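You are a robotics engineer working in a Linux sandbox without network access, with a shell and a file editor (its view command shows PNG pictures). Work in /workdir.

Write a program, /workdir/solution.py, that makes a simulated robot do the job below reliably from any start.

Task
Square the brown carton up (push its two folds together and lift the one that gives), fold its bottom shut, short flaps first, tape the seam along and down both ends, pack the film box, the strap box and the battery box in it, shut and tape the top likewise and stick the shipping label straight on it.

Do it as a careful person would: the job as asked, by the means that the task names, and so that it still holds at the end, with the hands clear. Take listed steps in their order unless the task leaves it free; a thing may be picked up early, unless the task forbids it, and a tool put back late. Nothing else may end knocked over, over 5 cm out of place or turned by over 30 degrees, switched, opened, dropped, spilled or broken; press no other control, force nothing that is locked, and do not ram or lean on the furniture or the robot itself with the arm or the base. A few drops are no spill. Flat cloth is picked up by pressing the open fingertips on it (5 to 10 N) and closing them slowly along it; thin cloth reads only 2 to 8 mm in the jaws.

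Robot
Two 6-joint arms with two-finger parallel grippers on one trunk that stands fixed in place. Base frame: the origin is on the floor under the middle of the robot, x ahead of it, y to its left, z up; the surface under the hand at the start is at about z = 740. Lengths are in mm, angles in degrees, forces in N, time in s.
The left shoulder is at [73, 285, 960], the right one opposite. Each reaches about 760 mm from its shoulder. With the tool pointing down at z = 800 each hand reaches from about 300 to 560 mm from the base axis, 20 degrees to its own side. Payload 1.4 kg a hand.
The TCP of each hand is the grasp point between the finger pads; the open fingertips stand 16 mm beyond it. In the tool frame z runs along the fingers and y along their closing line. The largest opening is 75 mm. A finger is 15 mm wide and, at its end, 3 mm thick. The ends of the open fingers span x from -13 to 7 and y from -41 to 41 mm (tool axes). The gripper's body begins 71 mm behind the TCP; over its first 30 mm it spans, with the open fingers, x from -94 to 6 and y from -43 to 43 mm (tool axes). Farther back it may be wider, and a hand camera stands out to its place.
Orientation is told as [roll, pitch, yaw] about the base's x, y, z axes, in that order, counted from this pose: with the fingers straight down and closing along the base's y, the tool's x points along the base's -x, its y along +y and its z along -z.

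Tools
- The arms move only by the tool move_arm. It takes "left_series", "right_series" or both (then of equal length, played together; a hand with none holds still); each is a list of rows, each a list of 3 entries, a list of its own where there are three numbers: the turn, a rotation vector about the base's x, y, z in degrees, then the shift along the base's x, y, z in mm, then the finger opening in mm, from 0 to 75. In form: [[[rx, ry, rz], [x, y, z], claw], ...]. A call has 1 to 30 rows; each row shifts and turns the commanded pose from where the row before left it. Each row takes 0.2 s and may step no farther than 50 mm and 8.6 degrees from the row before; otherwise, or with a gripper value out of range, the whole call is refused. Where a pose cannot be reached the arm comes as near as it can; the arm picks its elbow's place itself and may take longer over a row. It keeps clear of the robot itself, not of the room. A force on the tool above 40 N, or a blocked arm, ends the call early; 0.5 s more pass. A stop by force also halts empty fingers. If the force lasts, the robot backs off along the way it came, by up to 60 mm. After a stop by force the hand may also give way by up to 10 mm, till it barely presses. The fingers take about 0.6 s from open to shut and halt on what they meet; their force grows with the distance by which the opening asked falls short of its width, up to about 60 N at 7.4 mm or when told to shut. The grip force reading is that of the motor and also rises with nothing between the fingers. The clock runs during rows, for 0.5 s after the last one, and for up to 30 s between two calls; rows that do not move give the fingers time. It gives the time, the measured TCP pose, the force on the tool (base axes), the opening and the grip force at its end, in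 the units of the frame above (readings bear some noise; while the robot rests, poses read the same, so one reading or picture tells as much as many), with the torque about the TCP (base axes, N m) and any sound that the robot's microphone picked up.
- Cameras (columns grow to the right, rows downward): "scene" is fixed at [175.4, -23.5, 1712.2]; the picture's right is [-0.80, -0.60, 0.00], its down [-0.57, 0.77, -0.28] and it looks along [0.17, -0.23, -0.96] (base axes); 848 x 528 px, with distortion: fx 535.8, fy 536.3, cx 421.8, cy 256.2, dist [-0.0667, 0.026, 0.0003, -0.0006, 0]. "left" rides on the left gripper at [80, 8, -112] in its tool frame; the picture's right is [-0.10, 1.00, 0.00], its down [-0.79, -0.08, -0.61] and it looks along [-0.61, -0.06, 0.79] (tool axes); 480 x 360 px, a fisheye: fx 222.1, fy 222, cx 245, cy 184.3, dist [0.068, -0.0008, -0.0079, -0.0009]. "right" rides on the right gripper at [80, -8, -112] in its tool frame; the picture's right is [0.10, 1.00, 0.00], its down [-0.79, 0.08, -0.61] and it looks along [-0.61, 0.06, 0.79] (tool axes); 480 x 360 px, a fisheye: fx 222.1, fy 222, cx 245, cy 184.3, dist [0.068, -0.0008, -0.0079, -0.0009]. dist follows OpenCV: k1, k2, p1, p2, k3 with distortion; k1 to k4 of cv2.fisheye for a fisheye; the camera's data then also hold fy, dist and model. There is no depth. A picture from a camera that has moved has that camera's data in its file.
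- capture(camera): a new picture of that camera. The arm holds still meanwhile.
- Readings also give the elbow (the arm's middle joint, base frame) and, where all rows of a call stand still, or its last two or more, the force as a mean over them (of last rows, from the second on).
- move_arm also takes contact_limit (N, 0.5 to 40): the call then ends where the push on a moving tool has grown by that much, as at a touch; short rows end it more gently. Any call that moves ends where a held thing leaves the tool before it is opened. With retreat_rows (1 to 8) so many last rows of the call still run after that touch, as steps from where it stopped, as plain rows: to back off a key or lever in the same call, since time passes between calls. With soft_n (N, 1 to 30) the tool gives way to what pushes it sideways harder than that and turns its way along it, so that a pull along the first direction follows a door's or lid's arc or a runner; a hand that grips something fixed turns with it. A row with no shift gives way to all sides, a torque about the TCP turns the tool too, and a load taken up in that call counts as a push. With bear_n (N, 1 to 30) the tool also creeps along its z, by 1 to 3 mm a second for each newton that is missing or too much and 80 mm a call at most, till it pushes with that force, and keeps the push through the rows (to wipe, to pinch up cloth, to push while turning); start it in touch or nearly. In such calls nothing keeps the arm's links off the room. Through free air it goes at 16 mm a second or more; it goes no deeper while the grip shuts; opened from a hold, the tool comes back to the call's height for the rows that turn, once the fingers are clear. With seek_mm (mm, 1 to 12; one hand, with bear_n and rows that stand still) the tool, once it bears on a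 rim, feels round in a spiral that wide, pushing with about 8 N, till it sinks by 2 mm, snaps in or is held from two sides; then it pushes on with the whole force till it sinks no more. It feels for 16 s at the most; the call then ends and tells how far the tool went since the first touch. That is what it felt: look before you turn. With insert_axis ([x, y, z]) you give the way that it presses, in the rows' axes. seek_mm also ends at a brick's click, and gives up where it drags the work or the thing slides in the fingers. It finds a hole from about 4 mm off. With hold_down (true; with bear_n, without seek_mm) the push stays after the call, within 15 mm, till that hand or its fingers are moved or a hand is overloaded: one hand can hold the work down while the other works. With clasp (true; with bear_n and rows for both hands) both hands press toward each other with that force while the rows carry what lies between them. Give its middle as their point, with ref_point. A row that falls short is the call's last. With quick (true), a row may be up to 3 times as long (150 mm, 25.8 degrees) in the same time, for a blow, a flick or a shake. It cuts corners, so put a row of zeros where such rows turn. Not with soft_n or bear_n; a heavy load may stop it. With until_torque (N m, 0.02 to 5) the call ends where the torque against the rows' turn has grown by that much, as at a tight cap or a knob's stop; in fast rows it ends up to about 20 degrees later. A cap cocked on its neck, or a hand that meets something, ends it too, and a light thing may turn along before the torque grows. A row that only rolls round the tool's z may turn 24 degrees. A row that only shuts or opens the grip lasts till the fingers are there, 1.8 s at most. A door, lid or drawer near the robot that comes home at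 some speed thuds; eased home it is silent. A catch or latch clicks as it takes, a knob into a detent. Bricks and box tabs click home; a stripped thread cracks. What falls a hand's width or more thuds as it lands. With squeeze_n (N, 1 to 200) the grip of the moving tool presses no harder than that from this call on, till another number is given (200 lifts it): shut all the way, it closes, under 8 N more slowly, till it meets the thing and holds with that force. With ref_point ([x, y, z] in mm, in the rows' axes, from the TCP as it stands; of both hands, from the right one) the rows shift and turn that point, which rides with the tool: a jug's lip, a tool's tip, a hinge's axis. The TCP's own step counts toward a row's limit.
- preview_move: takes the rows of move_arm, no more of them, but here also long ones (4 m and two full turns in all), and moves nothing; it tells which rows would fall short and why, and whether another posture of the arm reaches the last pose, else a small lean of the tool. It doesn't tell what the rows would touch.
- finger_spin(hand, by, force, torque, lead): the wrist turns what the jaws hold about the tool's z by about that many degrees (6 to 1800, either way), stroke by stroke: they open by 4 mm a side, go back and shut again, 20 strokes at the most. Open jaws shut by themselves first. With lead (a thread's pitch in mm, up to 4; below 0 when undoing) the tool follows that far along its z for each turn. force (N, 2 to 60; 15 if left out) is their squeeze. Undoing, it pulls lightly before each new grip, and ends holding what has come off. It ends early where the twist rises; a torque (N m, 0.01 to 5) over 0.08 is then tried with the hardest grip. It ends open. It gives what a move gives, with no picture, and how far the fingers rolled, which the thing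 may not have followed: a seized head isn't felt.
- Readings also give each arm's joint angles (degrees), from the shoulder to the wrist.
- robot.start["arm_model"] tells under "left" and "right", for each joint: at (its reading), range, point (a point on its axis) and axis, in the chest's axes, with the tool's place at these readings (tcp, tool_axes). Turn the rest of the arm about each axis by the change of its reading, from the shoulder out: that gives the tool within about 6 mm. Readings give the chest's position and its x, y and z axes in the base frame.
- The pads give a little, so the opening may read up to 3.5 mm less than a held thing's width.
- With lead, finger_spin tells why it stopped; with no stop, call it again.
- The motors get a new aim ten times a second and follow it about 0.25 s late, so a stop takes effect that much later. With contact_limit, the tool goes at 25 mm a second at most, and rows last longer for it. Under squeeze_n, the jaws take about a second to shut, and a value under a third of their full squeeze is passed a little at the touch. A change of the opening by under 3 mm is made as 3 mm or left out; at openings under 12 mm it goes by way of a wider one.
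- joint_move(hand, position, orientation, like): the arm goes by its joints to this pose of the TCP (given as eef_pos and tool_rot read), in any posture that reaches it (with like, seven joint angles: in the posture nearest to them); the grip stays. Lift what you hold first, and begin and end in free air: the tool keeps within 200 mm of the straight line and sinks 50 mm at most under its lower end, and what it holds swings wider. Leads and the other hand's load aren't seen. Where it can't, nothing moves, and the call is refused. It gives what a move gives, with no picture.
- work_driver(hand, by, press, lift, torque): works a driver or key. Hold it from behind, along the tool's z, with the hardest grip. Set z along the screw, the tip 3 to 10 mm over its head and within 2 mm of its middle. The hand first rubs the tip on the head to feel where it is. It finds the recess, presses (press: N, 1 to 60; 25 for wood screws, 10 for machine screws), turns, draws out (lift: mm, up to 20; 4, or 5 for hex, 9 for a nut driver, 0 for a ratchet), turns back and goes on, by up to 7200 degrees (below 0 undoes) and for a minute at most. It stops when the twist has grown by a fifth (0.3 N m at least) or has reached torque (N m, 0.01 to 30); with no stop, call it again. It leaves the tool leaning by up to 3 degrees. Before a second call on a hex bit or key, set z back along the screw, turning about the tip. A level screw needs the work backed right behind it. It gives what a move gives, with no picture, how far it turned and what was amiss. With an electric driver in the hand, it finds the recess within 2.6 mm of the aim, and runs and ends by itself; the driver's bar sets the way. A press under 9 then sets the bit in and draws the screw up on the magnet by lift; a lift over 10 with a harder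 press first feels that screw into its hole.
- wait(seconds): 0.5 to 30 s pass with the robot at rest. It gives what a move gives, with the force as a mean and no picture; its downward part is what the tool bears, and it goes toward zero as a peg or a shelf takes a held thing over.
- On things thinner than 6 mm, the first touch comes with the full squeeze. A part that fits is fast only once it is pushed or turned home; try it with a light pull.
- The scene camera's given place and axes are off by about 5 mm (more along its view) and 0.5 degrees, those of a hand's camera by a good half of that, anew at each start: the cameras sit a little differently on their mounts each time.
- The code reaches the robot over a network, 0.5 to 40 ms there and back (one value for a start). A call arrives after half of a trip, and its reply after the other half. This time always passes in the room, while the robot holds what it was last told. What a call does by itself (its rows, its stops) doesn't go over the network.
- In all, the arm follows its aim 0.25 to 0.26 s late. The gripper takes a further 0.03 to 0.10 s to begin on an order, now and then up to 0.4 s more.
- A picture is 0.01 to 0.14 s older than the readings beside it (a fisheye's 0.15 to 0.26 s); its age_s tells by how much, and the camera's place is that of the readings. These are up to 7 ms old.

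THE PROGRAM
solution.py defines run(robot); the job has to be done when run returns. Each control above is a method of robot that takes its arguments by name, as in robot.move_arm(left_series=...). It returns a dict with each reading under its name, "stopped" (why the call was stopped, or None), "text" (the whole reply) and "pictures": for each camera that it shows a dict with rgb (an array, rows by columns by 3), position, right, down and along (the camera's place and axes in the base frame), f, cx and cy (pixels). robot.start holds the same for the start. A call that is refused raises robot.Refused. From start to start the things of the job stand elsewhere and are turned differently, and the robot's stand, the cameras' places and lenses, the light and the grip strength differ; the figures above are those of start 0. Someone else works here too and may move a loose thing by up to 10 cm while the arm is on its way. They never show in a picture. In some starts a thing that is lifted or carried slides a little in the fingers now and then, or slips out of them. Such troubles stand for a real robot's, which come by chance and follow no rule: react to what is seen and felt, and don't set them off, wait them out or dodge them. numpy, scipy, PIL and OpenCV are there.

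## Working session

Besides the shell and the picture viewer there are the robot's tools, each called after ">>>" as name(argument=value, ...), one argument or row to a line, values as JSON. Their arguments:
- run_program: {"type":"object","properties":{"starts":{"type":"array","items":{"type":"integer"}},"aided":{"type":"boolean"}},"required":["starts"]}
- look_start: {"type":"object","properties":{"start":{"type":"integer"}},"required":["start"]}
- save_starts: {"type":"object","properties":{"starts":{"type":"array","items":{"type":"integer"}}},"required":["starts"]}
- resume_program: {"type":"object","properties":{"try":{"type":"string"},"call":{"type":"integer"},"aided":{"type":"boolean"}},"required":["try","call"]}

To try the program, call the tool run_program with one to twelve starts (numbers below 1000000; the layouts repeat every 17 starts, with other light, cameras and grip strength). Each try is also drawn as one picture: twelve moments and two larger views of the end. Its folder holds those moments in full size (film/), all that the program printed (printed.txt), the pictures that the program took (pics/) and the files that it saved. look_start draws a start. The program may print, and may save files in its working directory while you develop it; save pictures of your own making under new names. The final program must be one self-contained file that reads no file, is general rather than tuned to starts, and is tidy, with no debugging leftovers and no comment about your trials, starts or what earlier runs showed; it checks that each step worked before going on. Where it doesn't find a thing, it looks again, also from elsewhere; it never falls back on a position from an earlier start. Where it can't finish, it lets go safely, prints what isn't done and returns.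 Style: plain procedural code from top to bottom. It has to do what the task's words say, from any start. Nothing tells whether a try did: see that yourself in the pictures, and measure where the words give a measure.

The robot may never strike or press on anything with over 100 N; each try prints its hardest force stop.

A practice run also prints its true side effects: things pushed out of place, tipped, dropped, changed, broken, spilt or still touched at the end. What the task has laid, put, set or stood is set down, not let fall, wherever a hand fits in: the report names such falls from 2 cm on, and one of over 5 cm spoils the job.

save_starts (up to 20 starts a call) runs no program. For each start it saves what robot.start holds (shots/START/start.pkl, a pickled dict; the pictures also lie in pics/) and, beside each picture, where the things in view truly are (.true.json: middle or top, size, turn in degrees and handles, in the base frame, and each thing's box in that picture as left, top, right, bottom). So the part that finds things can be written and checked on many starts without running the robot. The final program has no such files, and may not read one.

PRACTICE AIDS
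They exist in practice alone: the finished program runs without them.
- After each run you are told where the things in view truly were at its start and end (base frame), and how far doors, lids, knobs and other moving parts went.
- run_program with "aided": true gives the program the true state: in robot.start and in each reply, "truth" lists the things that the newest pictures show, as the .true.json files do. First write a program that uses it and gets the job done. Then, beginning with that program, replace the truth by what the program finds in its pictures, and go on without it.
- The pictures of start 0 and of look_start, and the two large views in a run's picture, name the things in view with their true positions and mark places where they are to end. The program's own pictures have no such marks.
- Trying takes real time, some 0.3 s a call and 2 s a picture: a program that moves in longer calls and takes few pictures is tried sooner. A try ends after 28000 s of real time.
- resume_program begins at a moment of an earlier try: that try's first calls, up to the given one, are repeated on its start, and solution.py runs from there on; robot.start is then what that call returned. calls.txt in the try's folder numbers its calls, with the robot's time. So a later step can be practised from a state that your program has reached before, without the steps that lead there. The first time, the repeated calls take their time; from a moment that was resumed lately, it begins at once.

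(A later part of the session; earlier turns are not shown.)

```bash
cd /workdir/w; cat see.py
```

```text
from core import *  # DEV


# ------------------------------------------------------------------ cameras
def project(pic, P):
    x, y, z = np.moveaxis((P - pic['position']) @ pic['axes'], -1, 0)
    k = pic['dist']
    if pic['model'] == 'fisheye':
        r = np.hypot(x, y) + 1e-9
        t = np.minimum(np.arctan2(r, z), 1.5)
        u, v = np.array([x, y]) * t * np.polyval([*k[3::-1], 1], t * t) / r
    else:
        x, y = np.array([x, y]) / np.maximum(z, 1)
        r2 = x * x + y * y
        s = 1 + r2 * (k[0] + r2 * (k[1] + r2 * k[4]))
        u = x * s + 2 * k[2] * x * y + k[3] * (r2 + 2 * x * x)
        v = y * s + 2 * k[3] * x * y + k[2] * (r2 + 2 * y * y)
    return np.stack([pic['f'] * u + pic['cx'], pic['fy'] * v + pic['cy']], -1)


def placed(pic, errors):
    """The picture with its camera's place, corrected by the errors of the camera and its arm."""
    camera = pic['camera']
    p, R = (0, np.eye(3)) if camera == 'scene' else fk(camera, pic['joints'], arm_model(camera, errors[6:]))
    return dict(pic, position=p + R @ (pic['place'] + errors[:3]), axes=R @ turned(errors[3:6]) @ pic['turn'])


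def tones_of(rgb, camera):
    """Redness, blueness and lightness, counted from those of the teal table, the least red of all large surfaces.
    What is too bright for the camera counts as white."""
    r, g, b = np.log(cv2.GaussianBlur(rgb.astype(np.float32), (0, 0), 0.7) + 4).transpose(2, 0, 1)
    tones = np.dstack([r - g, b - g, g])
    lit = tones[g > 3.8]
    if camera not in S.teal:
        S.teal[camera] = np.median(lit[lit[:, 0] <= np.percentile(lit[:, 0], 10)], axis=0)
    teal = lit[(abs(lit - S.teal[camera])[:, :2] < (0.18, 0.14)).all(1)]
    tones -= np.median(teal, axis=0) if len(teal) > 0.04 * g.size else S.teal[camera]
    tones[(np.maximum(r, b) > 5.51) & (g > 5.2), :2] = 0.35, -0.03
    return tones


def take(camera):
    pic = dict(S.robot.capture(camera=camera)['pictures'][camera], camera=camera)
    pic['place'], pic['turn'] = np.array(pic['position']), np.array([pic['right'], pic['down'], pic['along']]).T
    if camera != 'scene':
        p, R = read_pose(camera)
        pic.update(place=(pic['place'] - p) @ R, turn=R.T @ pic['turn'], joints=joints(camera))
    pic['tones'] = tones_of(pic['rgb'], camera)
    S.keep(pic)  # DEV
    return placed(pic, S.errors[camera])


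def sample(image, uv):
    return cv2.remap(image, uv.astype(np.float32), None, cv2.INTER_LINEAR, borderValue=(9, 9, 9))


COLOURS = {'table': ((-0.25, 0.16), (-0.09, 0.12), (-1.3, 0.6)),
           'floor': ((0.33, 0.55), (-0.2, 0.1), (-1.3, 0.6)),
           'brown': ((0.44, 0.8), (-0.58, -0.2), (-1.6, 0.6)),
           'deep brown': ((0.55, 0.85), (-0.85, -0.35), (-3, -0.6)),
           'green': ((-1.2, 0.2), (-0.7, -0.13), (-1.6, 0.6)),
           'blue': ((-1.2, 0.22), (0.17, 1.2), (-1.8, 0.6)),
           'cream': ((0.27, 0.5), (-0.19, 0.02), (-0.6, 1.2)),
           'white': ((0.22, 0.48), (-0.1, 0.12), (0.1, 1.2)),
           'dark': ((0.1, 0.48), (-0.1, 0.25), (-3, -0.12)),
           'orange': ((0.66, 1.1), (-1.6, -0.58), (-1.8, 0.6)),
           'red': ((1.12, 3), (-0.5, 0.2), (-2.5, 0.3))}
BLENDS = {'card': ('brown', 'deep brown'), 'taped card': ('brown', 'deep brown', 'orange')}


def coloured(tones, colour):
    ranges = [np.array(COLOURS[name]).T for name in BLENDS.get(colour, (colour,))]
    return np.any([((tones > low) & (tones < high)).all(-1) for low, high in ranges], axis=0).astype(np.float32)


# ------------------------------------------------------------------ finding things
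def block(x, y, z):
    return np.array([(a, b, c) for a in x for b in y for c in z], float)


def drum(x, y, radius, z):
    return np.array([(x + radius * cos(a), y + radius * sin(a), c) for a in range(0, 360, 20) for c in z])


def frame_of(place, z=0):
    """Turns coordinates of a thing at place (x, y, yaw) into those of the base."""
    return lambda *p: vec(place[0], place[1], z) + np.squeeze(np.array(p, float)) @ Rz(place[2]).T


def plan_view(pic, centre, half, step):
    """The picture as it lies on the level plane through centre, with x down the rows."""
    grid = np.arange(-(half // step), half // step + 1) * step
    P = centre + np.dstack([*np.meshgrid(grid, grid, indexing='ij'), np.zeros((len(grid),) * 2)])
    return dict(tones=sample(pic['tones'], project(pic, P)), points=P, eye=pic['position'], step=step)


def paint(view, shape, place):
    """Which of a shape's layers each pixel of the view would show, 0 for none."""
    eye, corner = view['eye'], view['points'][0, 0]
    image = np.zeros(view['tones'].shape[:2], np.uint8)
    for number, (colour, solids) in enumerate(shape, 1):
        for solid in solids:
            rays = frame_of(place)(solid) - eye
            P = eye + rays * ((corner[2] - eye[2]) / np.minimum(rays[:, 2:], -5))
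            outline = cv2.convexHull(((P - corner)[:, 1::-1] / view['step'] * 16).astype(np.int32))
            cv2.fillConvexPoly(image, outline, number, shift=4)
    return image


def evidence(view, shape):
    """For each layer of a shape, how far each pixel speaks for it or against it."""
    table = coloured(view['tones'], 'table')
    return [coloured(view['tones'], colour) - table for colour, solids in shape]


def extent(shape):
    P = np.vstack([solid for colour, solids in shape for solid in solids])
    return (P[:, 2].min() + P[:, 2].max()) / 2, np.hypot(P[:, 0], P[:, 1]).max()


def ring(image, gap, breadth):
    near, far = [cv2.dilate(image, np.ones((2 * n + 1,) * 2)) > 0 for n in (gap, gap + breadth)]
    return far & ~near


def search(pic, shape, near, reach, turn):
    """The rough place, within reach and turn of near, that suits a shape standing free on the table."""
    z, radius = extent(shape)
    half = radius * 1.3 + 60
    view, small = [plan_view(pic, vec(*near[:2], z), h, 4) for h in (half + reach, half)]
    inside = evidence(view, shape)
    around = coloured(view['tones'], 'table') - coloured(view['tones'], shape[-1][0])
    best, rim = [], len(small['tones']) // 2
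    for yaw in near[2] + np.arange(-turn, turn + 1, 6):
        image = paint(small, shape, (*near[:2], yaw))
        pairs = [(w, image == number) for number, w in enumerate(inside, 1)] + [(0.7 * around, ring(image, 1, 3))]
        score = sum(cv2.matchTemplate(w, np.float32(mask / (mask.sum() + 1)), cv2.TM_CCORR) for w, mask in pairs)
        i, j = np.unravel_index(score.argmax(), score.shape)
        best.append((score.max(), *view['points'][i + rim, j + rim, :2], yaw))
    return np.array(max(best)[1:])


def fit(pic, shape, place, steps=(8, 4, 2, 1)):
    """The best place near the given one, and how well it suits: 1 if the shape has its colours all over,
    less where bare table shows within its outline or its colour goes on outside."""
    z, radius = extent(shape)
    view = plan_view(pic, vec(*place[:2], z), radius * 1.5 + 70, 1 + radius // 120 * 0.5)
    weights = evidence(view, shape)

    def shown(p):
        image = paint(view, shape, p)
        return np.concatenate([w[image == number] for number, w in enumerate(weights, 1)])

    ways = [np.array(w) * (1, 1, 60 / radius) for w in np.vstack([np.eye(3), -np.eye(3)])]
    score = shown(place).sum()
    for step in steps:
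        for _ in range(12):
            better, p = max(((shown(place + step * w).sum(), place + step * w) for w in ways), key=lambda t: t[0])
            if better <= score:
                break
            score, place = better, p
    within = shown(place)
    spilt = np.sum(weights[-1][ring(paint(view, shape, place), 0, 20)] > 0)
    return place, (within.sum() - spilt) / (len(within) + 1)


def locate(pic, shape, near, reach=110, turn=30):
    return fit(pic, shape, search(pic, shape, near, reach, turn))


def lying_carton(angle, far=126):
    """The carton on its side, its side walls at that angle to the table."""
    low = [block((-126, far), (y,), (743,)) for y in (-113, 113)]
    high = [edge + vec(0, -154 * cos(angle), 5 + 150 * sin(angle)) for edge in low]
    return [('taped card', [np.vstack(wall) for wall in (low, high, (low[0], high[0]), (low[1], high[1]))])]


def standing_carton(hinge, far=0, near=0, short=0):
    """The carton on end, with its upper flaps folded in by so many degrees. Bottom up, it is open below."""
    solids = [block((-78, 78), (-113, 113), (TABLE, TABLE + 4))] if hinge < 900 else []
    for s, long in ((1, far), (-1, near)):
        solids += [block((s * 75, s * 79), (-114, 114), (TABLE, hinge)), block((-79, 79), (s * 110, s * 114), (TABLE, hinge))]
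        solids.append(np.vstack([block((s * (x - r * sin(long)),), (-111, 111), (hinge + r * cos(long),))
                                 for r in (0, 75) for x in (75, 79)]))
        solids.append(np.vstack([block((-74, 74), (s * (y - r * sin(short)),), (hinge + r * cos(short),))
                                 for r in (0, 72) for y in (110, 114)]))
    return [('taped card', solids)]


def box_shape(name, floor):
    colour, size = BOXES[name]
    return [(colour, [block(*np.outer(size[:2], (-0.5, 0.5)), (floor, floor + size[2]))])]


BOXES = {'film box': ('green', vec(114, 56, 38)), 'strap box': ('cream', vec(100, 50, 40)),
         'battery box': ('blue', vec(76, 48, 30))}
SHAPES = {name: box_shape(name, TABLE) for name in BOXES}
SHAPES['tape gun'] = [('orange', [drum(37, 8, 54, (745, 793))]),
                      ('red', [drum(37, 8, 35, (796,)), block((-150, -26), (-29, -5), (754, 784))])]
SHAPES['label'] = [('dark', [block((-34, 85), (-60, 60), (TABLE, 813))]),
                   ('white', [block((-57, 57), (-38, 38), (815,))])]
FLAT_CARTON = [('card', [block((-125, 125), (-258, 108), (745, 751))])]


# ------------------------------------------------------------------ calibration
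SPREAD = {'scene': [6] * 3 + [0.5] * 3, 'landmarks': [50, 50, 10] + [20] * 4}
SPREAD['left'] = SPREAD['right'] = [2.5] * 3 + [0.3] * 3 + [9, 9, 5, 0.7, 0.7, 0.1] + [1, 1, 1, 2.5, 2, 4]


def landmarks(marks):
    """Points on the edges of the flat carton and of the table, and the edges' outward normals."""
    carton = [(x, s * (185 if abs(x) < 50 else 182), 750 - 2.5 * s, 0, s, 0)
              for x in (-110, -90, -70, -30, -10, 10, 30, 70, 90, 110) for s in (1, -1)]
    carton += [(s * 126, y, 752.5, s, 0, 0) for y in range(-175, 25, 12) for s in (1, -1)]
    carton += [(s * 124, y, 747, s, 0, 0) for y in range(50, 180, 20) for s in (1, -1)]
    carton = np.array(carton, float)
    near, far, right, left = marks[3:]
    table = [(x, y, TABLE, s, 0, 0) for x, s in ((near, -1), (far, 1)) for y in np.linspace(right + 30, left - 30, 40)]
    table += [(x, y, TABLE, 0, s, 0) for y, s in ((right, -1), (left, 1)) for x in np.linspace(near + 30, far - 30, 24)]
    both = np.vstack([np.c_[frame_of(marks)(carton[:, :3] - vec(0, 75, 0)), carton[:, 3:] @ Rz(marks[2]).T], table])
    return both[:, :3], both[:, 3:], np.arange(len(both)) < len(carton)


def edges(pic, marks, reach):
    """Looks across each landmark for its edge: which were found, where, and the way across."""
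    P, normal, of_carton = landmarks(marks)
    uv = project(pic, P)
    across = (project(pic, P + np.cross(normal, UP)) - uv)[:, ::-1] * (1, -1)
    across *= np.sign(((project(pic, P + normal) - uv) * across).sum(1, keepdims=True))
    across /= np.linalg.norm(across, axis=1, keepdims=True) + 1e-9
    steps = np.arange(-reach - 4, reach + 4.1, 0.5)
    lines = uv[:, None] + steps[:, None] * across[:, None]
    tones, rgb = sample(pic['tones'], lines), sample(pic['rgb'].astype(np.float32), lines)
    brown, table, floor = [coloured(tones, colour) for colour in ('card', 'table', 'floor')]

    def ahead(a, n):
        return np.roll(a, -n, 1)

    fits = np.where(of_carton[:, None], ahead(brown, -5) * ahead(brown, -8) * (1 - ahead(brown, 5)) * ahead(table, 8),
                    ahead(table, -5) * ahead(table, -8) * ahead(floor, 5) * ahead(floor, 8))
    signal = np.where(of_carton[:, None], rgb[..., 0], rgb[..., 1] - rgb[..., 0])
    drop = ahead(signal, -2) - ahead(signal, 2)
    best = (drop * fits)[:, 8:-8].argmax(1) + 8
    rows, around = np.arange(len(P))[:, None], best[:, None] + np.arange(-3, 4)
    weight = np.maximum(drop[rows, around] - 0.3 * drop[rows, best[:, None]], 1e-9)
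    offset = (weight * steps[around]).sum(1) / weight.sum(1)
    found = (drop * fits)[rows[:, 0], best] > 10
    return found, (uv + across * offset[:, None])[found], across[found]


def calibrate(pics, marks):
    """Finds the errors of arms and cameras with which all pictures agree about the landmarks.
    Returns the landmarks and the pixels by which they still disagree."""
    cuts = np.cumsum([len(s) for s in SPREAD.values()])[:-1]
    spread = np.concatenate(list(SPREAD.values()))

    def parts(x):
        errors = dict(zip(SPREAD, np.split(x * spread, cuts)))
        return errors, marks + errors['landmarks']

    def misses(x, seen):
        errors, now = parts(x)
        P = landmarks(now)[0]
        return np.concatenate([((project(placed(pic, errors[pic['camera']]), P[found]) - uv) * across).sum(1)
                               for pic, (found, uv, across) in zip(pics, seen)])

    x = np.zeros(len(spread))
    for reach in (40, 30, 20, 12, 8, 5, 3, 3):
        errors, now = parts(x)
        seen = [edges(placed(pic, errors[pic['camera']]), now, reach) for pic in pics]
        miss = misses(x, seen)
        slope = np.array([misses(x + d, seen) - miss for d in np.eye(len(x)) * 0.01]).T / 0.01
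        step = np.zeros(len(x))
        for _ in range(8):
            weighted = slope.T * (0.5 / (1 + ((miss + slope @ step) / (0.2 * reach)) ** 2))
            step = -np.linalg.solve(weighted @ slope + np.eye(len(x)), weighted @ miss + x)
        x += step
    S.errors, now = parts(x)
    S.arm = {h: arm_model(h, S.errors[h][6:]) for h in HANDS}
    return now, np.median(abs(miss))


def table_edges(pic):
    """Its near, far, right and left edge, as far as the picture shows the table."""
    view = plan_view(pic, vec(550, -200, TABLE), 900, 4)
    table = cv2.morphologyEx(coloured(view['tones'], 'table'), cv2.MORPH_OPEN, np.ones((5, 5)))
    P = view['points'][table > 0]
    check(len(P), 'the table is not to be seen')
    return np.r_[np.percentile(P[:, 0], (0.2, 99.8)), np.percentile(P[:, 1], (0.2, 99.8))]
```

```bash
cd /workdir/w; sed -n 1,400p job.py
```

```text
from see import *  # DEV
from dbg import *  # DEV


# ------------------------------------------------------------------ looking round
GLANCES = {'left': [((330, -30, 910), (0, -40, -120)), ((390, 90, 980), (30, -10, -40)), ((430, 170, 900), (-30, -50, 0)),
                    ((420, 230, 920), (-50, 30, 30)), ((350, -240, 950), (-40, 30, 30))],
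           'right': [((480, -360, 900), (-50, -40, 110)), ((320, -190, 930), (-10, 20, 110)), ((400, -450, 940), (-10, 0, 20)),
                     ((380, -290, 920), (50, 30, -70)), ((410, 20, 980), (20, -20, -60))]}
BOUNDS = {name: (-size[:2] / 2, size[:2] / 2, size[2]) for name, (colour, size) in BOXES.items()}
BOUNDS.update({'tape gun': ((-152, -60), (150, 62), 56), 'label': ((-57, -60), (85, 60), 75), 'carton': ((-79, -114), (79, 114), 181)})
CAMERA = vec(80, 0, -112)


def hand_balls(claw):
    """Balls (x, y, z, radius) that cover a hand, in its tool axes."""
    fingers = [(x, s * (claw / 2 + 2), z, r) for x, z, r in ((-3, 8, 6), (-15, -25, 10), (-35, -55, 18)) for s in (1, -1)]
    body = [(x, y, -88, 18) for x in (-78, -44, -10) for y in (-27, 27)] + [(-44, 0, -130, 40), (-44, 0, -166, 45)]
    return np.array(fingers + body + [(40, 0, -122, 8), (*CAMERA, 20)])


def outward(h, heading, radius, z, lean):
    return eased(h, at(vec(60, 300 * SIDE[h], z) + Rz(heading) @ vec(radius, 0, 0), rpy(0, -lean, heading)))


def parking(h, eye):
    """The heading and radius at which an arm hides least of the work from the scene camera."""
    work = np.vstack([block(range(300, 601, 50), range(-650, 301, 50), (760,)), block(range(300, 551, 25), range(-425, -49, 25), (745, 950))])
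    rays = (work - eye) / np.linalg.norm(work - eye, axis=1, keepdims=True)

    def hidden(way):
        P = np.vstack([links(h, ik(h, *way[:2])[0])[0][1:5], way[0]])
        balls = np.vstack([np.linspace(a, b, 6) for a, b in zip(P, P[1:])]) - eye
        return np.sum(np.linalg.norm(np.cross(rays[:, None], balls), axis=2).min(1) < 85)

    return min(((heading * SIDE[h], radius) for heading in (100, 80, 120, 60, 40, 20, 0, -20, -40) for radius in (260, 190)),
               key=lambda p: hidden(outward(h, *p, 1070, 25)))


def park(*hands):
    ways = {h: outward(h, *S.parking[h], 1070, 25) for h in hands or HANDS}
    ways = {h: way for h, way in ways.items() if np.linalg.norm(S.aim[h][0] - way[0]) > 1}
    if ways:
        travel(**ways)
        for h in ways: np.linalg.norm(lag(h)) > 12 and print('PARKLAG', h, I(lag(h)))  # DEV


def glance(h):
    move(rest=2, **{h: S.aim[h]})
    return take(h)


def views(*spots):
    """The scene camera's picture, then one from a hand over each of the spots."""
    park()
    yield take('scene')
    for h, spot in spots:
        travel(**{h: outward(h, azimuth(h, spot), 230, 1070, 18)})
        pic = glance(h)
        park(h)
        yield pic


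def without(pic, name):
    """The picture with a thing blanked out, if its place is known."""
    if name not in S.things:
        return pic
    mask = np.zeros(pic['tones'].shape[:2])
    for solid in chain(*[solids for colour, solids in SHAPES[name]]):
        cv2.fillConvexPoly(mask, cv2.convexHull(project(pic, frame_of(S.things[name])(solid)).astype(np.int32)), 1)
    return dict(pic, tones=np.where(cv2.dilate(mask, np.ones((11, 11)))[..., None], np.float32(9), pic['tones']))


def spot(pic, name, near, reach, turn):
    """Locates a loose thing. The label is hidden from the search for the box that has its colour."""
    return locate(without(pic, 'label') if name == 'strap box' else pic, SHAPES[name], near, reach, turn)


def find(*names):
    """Looks for loose things all over the table."""
    best = dict.fromkeys(names, 0.35)
    spots = [('left', (480, 100)), ('right', (460, -560)), ('right', (480, -100)), ('left', (480, 400))]
    for pic in views(*(spots[1:2] + spots if names == ('tape gun',) else spots)):
        for name in names:
            if best[name] < 0.64:
                place, quality = spot(pic, name, vec(480, -150, 0), 550, 90 if name in BOXES else 180)
                versus(name, place, quality, pic)  # DEV
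                if quality > best[name]:
                    best[name], S.things[name] = quality, place
        if min(best.values()) >= 0.64:
            return
    for name in names:
        check(best[name] > 0.35, 'the %s is nowhere to be seen' % name)


def still_there(h, name):
    """Looks at a thing from the hand that is about to take it, and notes where it is now."""
    pic = glance(h)
    place, quality = spot(pic, name, S.things[name], 120, 36)
    versus(name, place, quality, pic)  # DEV
    if quality < 0.35:
        find(name)
        return False
    shift, S.things[name] = abs(place - S.things[name]), place
    return (shift < (15, 15, 10)).all()


def bare(pic):
    """The part of the carton's outline in which the picture shows bare table."""
    z, radius = extent(S.shape)
    view = plan_view(pic, vec(*S.carton[:2], z), radius * 1.5 + 70, 2)
    return coloured(view['tones'], 'table')[paint(view, S.shape, S.carton) > 0].mean()


def see_carton(shapes):
    """Finds the carton again, and tells the key of the shape that suits it best.
    If another shape suits nearly as well in another place, a second view decides."""
    fits, pics = [(0.45, None, None)], (without(pic, 'tape gun') for pic in views(('right', S.carton), ('left', S.carton)))
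    scene = next(pics)
    for pic in chain([scene], pics):
        for reach, turn in ((40, 12), (220, 48)):
            if fits[0][0] < 0.74:
                fits += [(*locate(pic, shape, S.carton, reach, turn)[::-1], key) for key, shape in shapes.items()]
                fits.sort(key=lambda f: -f[0])
        if fits[0][2] is not None: versus('carton', fits[0][1], fits[0][0], pic, fits[0][2], shapes)  # DEV
        if fits[0][0] > 0.7:
            break
    quality, place, key = fits[0]
    check(key is not None, 'the carton is not to be seen as it should be')
    rivals = [f for f in fits if f[2] is not None and f[0] > quality - 0.08]
    if any(f[2] != key and np.hypot(*(f[1] - place)[:2]) > 15 for f in rivals):
        pic = next(pics, scene)
        print('   rivals', [(f[2], round(f[0], 2), round(fit(pic, shapes[f[2]], f[1], ())[1], 2)) for f in rivals])  # DEV
        quality, place, key = max(rivals, key=lambda f: f[0] + fit(pic, shapes[f[2]], f[1], ())[1])
    S.carton, S.shape = place, shapes[key]
    S.bare = bare(scene)
    return key


def see_standing():
    see_carton({'standing': standing_carton(S.hinge, **S.flaps)})


def approach(**ways):
    """Brings hands close to the carton, and makes sure that it is still in its place."""
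    travel(**ways)
    more = bare(without(take('scene'), 'tape gun')) - S.bare
    if more > 0.015: print('   bare', round(S.bare, 3), round(more, 3))  # DEV
    check(more < 0.04, 'the carton has moved')


def packed():
    return not any(name in S.things for name in BOXES)


def holds(h, low, high):
    return low < width(h) < high


def lag(h):
    """How far the fingertips are from where they are meant to be."""
    return fingertips(h) - S.aim[h][0] - 16 * S.aim[h][1][:, 2]


def survey():
    """Calibrates arms and cameras on the flat carton and the table's edges."""
    S.parking = {h: parking(h, np.array(S.robot.start['pictures']['scene']['position'])) for h in HANDS}
    S.errors = {name: np.zeros(len(spread)) for name, spread in SPREAD.items()}
    see_carton({0: FLAT_CARTON})
    pics, before = [take('scene')], S.carton
    S.height = 940
    for h, ways in GLANCES.items():
        for p, angles in ways:
            travel(**{h: at(p, rpy(*angles), claw=0)})
            pics.append(glance(h))
        park(h)
    S.height = 1010
    see_carton({0: FLAT_CARTON})
    check(abs(S.carton - before).max() < 3, 'the carton has moved')
    marks, disagreement = calibrate(pics, np.r_[before, table_edges(pics[0])])
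    print('calibration', marks, disagreement)  # DEV
    S.carton, S.edge = marks[:3], marks[3]
    for h in HANDS:
        S.aim[h] = (*pose(h), np.zeros(6), None)
    check(disagreement < 1, 'the cameras do not agree')


def find_things():
    find('label', 'tape gun', *BOXES)
    S.gun_home = S.things['tape gun']


# ------------------------------------------------------------------ keeping clear
def room(points, radii=0, but=()):
    """The least distance of these balls from the things on the table."""
    least = 200
    for name, place in S.things.items():
        if name not in but:
            low, high, height = BOUNDS[name]
            local = (points - vec(*place[:2], TABLE)) @ Rz(place[2])
            beyond = local - np.clip(local, (*low, 0), (*high, height))
            least = min(least, (np.linalg.norm(beyond, axis=1) - radii).min())
    return least


def off_trunk(way):
    """By how many mm the hand's camera keeps clear of the robot's trunk."""
    x, y, z = way[0] + way[1] @ CAMERA
    return max(x - 192, abs(y) - 330, z - 1000)


def leeway(h, way, but=()):
    """How freely a hand takes up a waypoint: mm from things, or the like from the ends of its joints."""
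    q, degrees = ik(h, *way[:2])
    balls = hand_balls(75 if way[3] is None else way[3])
    points = np.vstack([way[0] + balls[:, :3] @ way[1].T, links(h, q)[0][3]])
    return min(room(points, np.r_[balls[:, 3], 48], but), 2 * degrees + 6, off_trunk(way))


# ------------------------------------------------------------------ squaring the carton up
def backstop(place, push=0, down=0, up=0):
    """The shut left fingers on the table, as a stop for the fold that stays down."""
    Z = Rz(place[2])
    way = tip(frame_of(place, TABLE)(-15, 120 + up / 5, 1 + up), Z @ rpy(-26, -15), Z @ vec(0, -push, -down), 0)
    return eased('left', way, place[2])


def lifter(place, angle, push=0, out=0, up=0):
    """The shut right fingers against the fold that gives, when the side walls are at that angle."""
    Z, dip, lead = Rz(place[2]), angle * 0.6, np.interp(angle, (2, 10, 60, 75), (-2, 6, 6, 1))
    p = frame_of(place, TABLE)(-15, -109 - 150 * cos(angle) - out, 150 * sin(angle) + lead + up)
    R = Z @ rpy(np.interp(angle, (30, 75), (7, -5)), -15 - angle / 10)
    return eased('right', tip(p, R, Z @ vec(0, cos(dip), -sin(dip)) * push, 0), place[2])


def astride(place, angle, roll, up, across=0, claw=50):
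    """The open right fingers astride the upper right fold."""
    R = Rz(place[2]) @ rpy(roll, -15)
    drop = claw * R[2, 1]
    y = -110 - 150 * cos(angle) + min(drop * cos(angle) / sin(angle), 10) + across
    p = frame_of(place, TABLE)(-15, y, 8 + 150 * sin(angle) - drop + up)
    return eased('right', tip(p, R, claw=claw, side=-claw / 2), place[2])


def squaring_place():
    outline = np.vstack([block((-126, 126), np.linspace(-260, 110, 12), (0,)), block(np.linspace(-126, 126, 9), (-260, 110), (0,))])

    def merit(place):
        W = frame_of(place, TABLE)
        ways = [('left', backstop(place)), ('right', lifter(place, 2, out=20)), ('right', by_flap(W(-51, 0, 156), place[2], 35))]
        return min([room(W(outline)) - 25] + [leeway(h, way) for h, way in ways] + [12]) - abs(place[1] + 150) / 40 - abs(place[2]) / 8

    x = np.clip(S.edge + 270, 420, 445)
    return max((vec(x, y, yaw) for y in range(-100, -330, -10) for yaw in range(-20, 21, 5)), key=merit)


def slide_flat_carton(goal):
    a, b = [frame_of(place, 750)(np.clip(310 - S.carton[0], 0, 40), -75, 0) for place in (S.carton, goal)]
    turn = goal[2] - S.carton[2]
    start = eased('right', tip(a, rpy(0, -8, azimuth('right', a) - turn / 2), claw=75))[1]
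    drag = unit(b - a + 1e-3) * 4
    approach(right=eased('right', tip(a + 50 * UP, start, claw=75)))
    move(speed=12, rest=2, right=[tip(a, start), tip(a, start, -9 * UP)])
    move(speed=15, turn=3, rest=2, right=[tip(a, start, drag - 9 * UP), tip(b, Rz(turn) @ start, drag - 9 * UP)])
    show('right')  # DEV
    move(speed=15, right=tip(b + 50 * UP, Rz(turn) @ start))
    S.carton = goal


def raise_fold(place):
    """Pushes the two folds together and lifts the one that gives. If the whole carton tilts instead, pushes harder."""
    approach(left=backstop(place, up=55), right=lifter(place, 2, out=22, up=55))
    move(speed=12, left=backstop(place, up=14), right=lifter(place, 2, out=20, up=14))
    move(speed=3, rest=2, left=backstop(place), right=lifter(place, 2, out=20))
    show()  # DEV
    for hardest in (26, 30, 33):
        for angle, push in ((2, 5), (2, hardest), (10, hardest), (20, 16), (30, 12), (45, 8), (55, 7)):
            with suppress(Trouble):
                move(speed=6, turn=3, rest=1, left=backstop(place, 0.7 * push, 3 + push / 5), right=lifter(place, angle, push))
            if angle in (10, 55): show()  # DEV
        if (fingertips('right') - S.aim['right'][0]) @ Rz(place[2])[:, 1] > -15:
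            move(speed=6, turn=3, rest=3, left=backstop(place, 3, 4), right=lifter(place, 75, 5))
            move(speed=12, right=[lifter(place, 55), lifter(place, 35), lifter(place, 25, out=30, up=10)])
            return
        move(speed=8, rest=1, right=[lifter(place, 25, 8), lifter(place, 2, 5)])
    raise Trouble('the fold does not give')


def fold_over(place):
    """Folds the tube far over the other way and holds it there, so that it springs back to square."""
    W, Z = frame_of(place, TABLE), Rz(place[2])
    move(speed=20, right=[shifted('right', 70 * UP), astride(place, 25, 35, 75, -22, 72)])
    move(speed=12, rest=1, right=astride(place, 25, 35, 0, -22, 72))
    stages = (30, 35, 3, 0), (45, 35, 8, 10), (60, 32, 12, 15), (75, 30, 12, 15), (90, 30, 3, 15), (102, 28, -10, 10)
    move(speed=10, rest=1, right=[astride(place, *stage) for stage in stages])
    move(speed=15, left=[eased('left', tip(W(-30, 200, 110), Z @ rpy(-40, -15))), eased('left', tip(W(-80, 330, 170), Z @ rpy(-20, -15)))])
    move(speed=8, rest=1, right=[astride(place, *stage) for stage in ((115, 25, -12, 5), (130, 20, -12), (135, 15, -20))])
    wait(25)
    show('right'); shot('135')  # DEV
    stages = (130, 15, 5), (115, 15, 10, -5), (100, 15, 15, -10), (80, 25, 25, -25), (70, 25, 70, -45)
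    move(speed=10, right=[astride(place, *stage) for stage in stages])


def square_up():
    shapes = {0: FLAT_CARTON, **{angle: lying_carton(angle) for angle in (20, 35, 50, 70, 80, 85, 90, 95, 100)}}
    goal, S.angle = squaring_place(), see_carton(shapes)
    print('squaring place', goal)  # DEV
    for _ in range(3):
        if S.angle == 0 and (abs(S.carton - goal) > (15, 12, 6)).any():
            slide_flat_carton(goal)
            S.angle = see_carton(shapes)
    if S.angle == 0:
        raise_fold(S.carton)
    elif S.angle < 80:
        approach(left=backstop(S.carton, up=55), right=astride(S.carton, 25, 35, 75, -22, 72))
        move(speed=5, rest=1, left=[backstop(S.carton), backstop(S.carton, 3, 4)])
    if S.angle < 80:
        fold_over(S.carton)
        S.angle = see_carton(shapes)
    check(S.angle >= 80, 'it does not stay open')


def by_flap(hinge, yaw, slope, bend=None, claw=None):
    """The right hand on the long flap that has this hinge; at slope 90 it comes from above."""
    Q = Rz(yaw) @ Ry(slope)
    return at(hinge - Rz(yaw) @ Ry(slope if bend is None else bend) @ vec(54, 0, 0), frame(Q @ Rz(20)[:, 0], y=Q @ UP), claw=claw)


def stand_up():
    """Lifts the tube by its near upper flap and stands it on its far end."""
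    S.hinge, S.flaps = 917, dict(far=0, near=0, short=0)
    shapes = {'lying': lying_carton(S.angle), 'standing': standing_carton(S.hinge)}
    if see_carton(shapes) == 'standing':
        return
    find(*BOXES)
    S.work = goal = work_place()
    yaw = S.carton[2]
    print('work place', goal)  # DEV
    hinge = frame_of(S.carton, TABLE)(-51, -75 * cos(S.angle), 6 + 150 * sin(S.angle))
    way = by_flap(hinge, yaw, 35, 0, 75)
    approach(right=at(way[0] - 60 * way[1][:, 2] + 20 * UP, way[1], claw=75))
    move(speed=15, rest=1, right=way)
    for claw, bend, up in ((40, 5, 0), (24, 15, 4), (14, 25, 6), (0, 35, 8)):
        with suppress(Trouble):
            move(rest=1, right=by_flap(hinge + up * UP, yaw, 35, bend, claw))
    grip(right=0)
    show('right')  # DEV
    check(holds('right', 1, 10), 'the flap is not in the fingers')

    def tilted(angle, up):
        return eased('right', by_flap(vec(goal[0] - 79, goal[1], TABLE + up) + Ry(angle) @ vec(-177, 0, 156), 0, 80), 0)

    S.height = 1070
    move(speed=15, turn=4, rest=2, right=[by_flap(hinge + 70 * UP, yaw, 55), tilted(68, 25)])
    S.carton = goal
    move(speed=10, rest=2, right=[tilted(69, -4), tilted(78, -4), tilted(88, -4)])
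    show('right'); shot('stand')  # DEV
    grip(right=40)
    move(right=eased('right', shifted('right', -60 * S.aim['right'][1][:, 2])))
    check(see_carton(shapes) == 'standing', 'it has fallen back')


# ------------------------------------------------------------------ folding the flaps
def at_short_flap(h, place, inward, up, lean, claw=75, push=(0, 0)):
    """The inner of the open fingers at a short flap, the outer one outside its wall. It pushes inward and down."""
    p = frame_of(place, S.hinge - 4)(-10, SIDE[h] * (110 - inward), up)
    force = -Rz(place[2]) @ vec(0, SIDE[h] * push[0], push[1])
    ways = [eased(h, tip(p, rpy(-SIDE[h] * (lean + more), -20, place[2]), force, claw, -SIDE[h] * (claw / 2 + 2)), place[2])
            for more in (0, 5, 10, 15)]
    return next((way for way in ways if margin(h, way) > 4), ways[-1])


def fold_short_flaps():
    """Folds both in at once, and squeezes them toward their walls so far that they spring back to level."""
    def both(*stages):
        return together(*[{h: at_short_flap(h, S.carton, *stage) for h in HANDS} for stage in stages])

    def arc(angle, lean):
        return 54 * sin(angle), 54 * cos(angle), lean, 75, (1 + angle / 30) * vec(cos(angle), sin(angle))

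    see_standing()
    approach(**{h: at_short_flap(h, S.carton, -30, 100, 25) for h in HANDS})
    move(speed=15, **both((-25, 55, 25)))
    move(speed=10, **both((-5, 54, 25), arc(20, 25), arc(45, 25), arc(70, 20), arc(95, 15), (40, -35, 12, 75, (0, 2))))
    show(); shot('arc')  # DEV
    move(speed=8, rest=2, options=dict(squeeze_n=16), **both((35, -38, 10, 50, (0, 2)), (20, -36, 8, 20, (0, 2))))
    wait(6)
    show(); shot('short')  # DEV
    astride_walls = lag('left')[1] - lag('right')[1] < 18
    squeezed = all(holds(h, 10, 44 if packed() else 27) and lag(h)[2] < 20 for h in HANDS)
    move(speed=15, options=dict(squeeze_n=200), **both((35, -30, 12, 60), (38, 10, 15), (20, 50, 20), (-10, 110, 25)))
    check(astride_walls and squeezed, 'they do not go down far enough')
    S.flaps['short'] = 90


def at_long_flap(place, side, angle, out=0, down=0, claw=None):
    """The left hand at the left corner of the far (side 1) or near long flap, folded in by that angle."""
    Q = Rz(place[2]) @ Ry(-side * angle)
    R = Q @ frame((0, -cos(8), -sin(8)), x=(0, sin(8), -cos(8)))
    return at(frame_of(place, S.hinge)(side * 77, 0, 0) + Q @ vec(0, 100, 58) - out * R[:, 2], R, push=-down * UP, claw=claw)
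```

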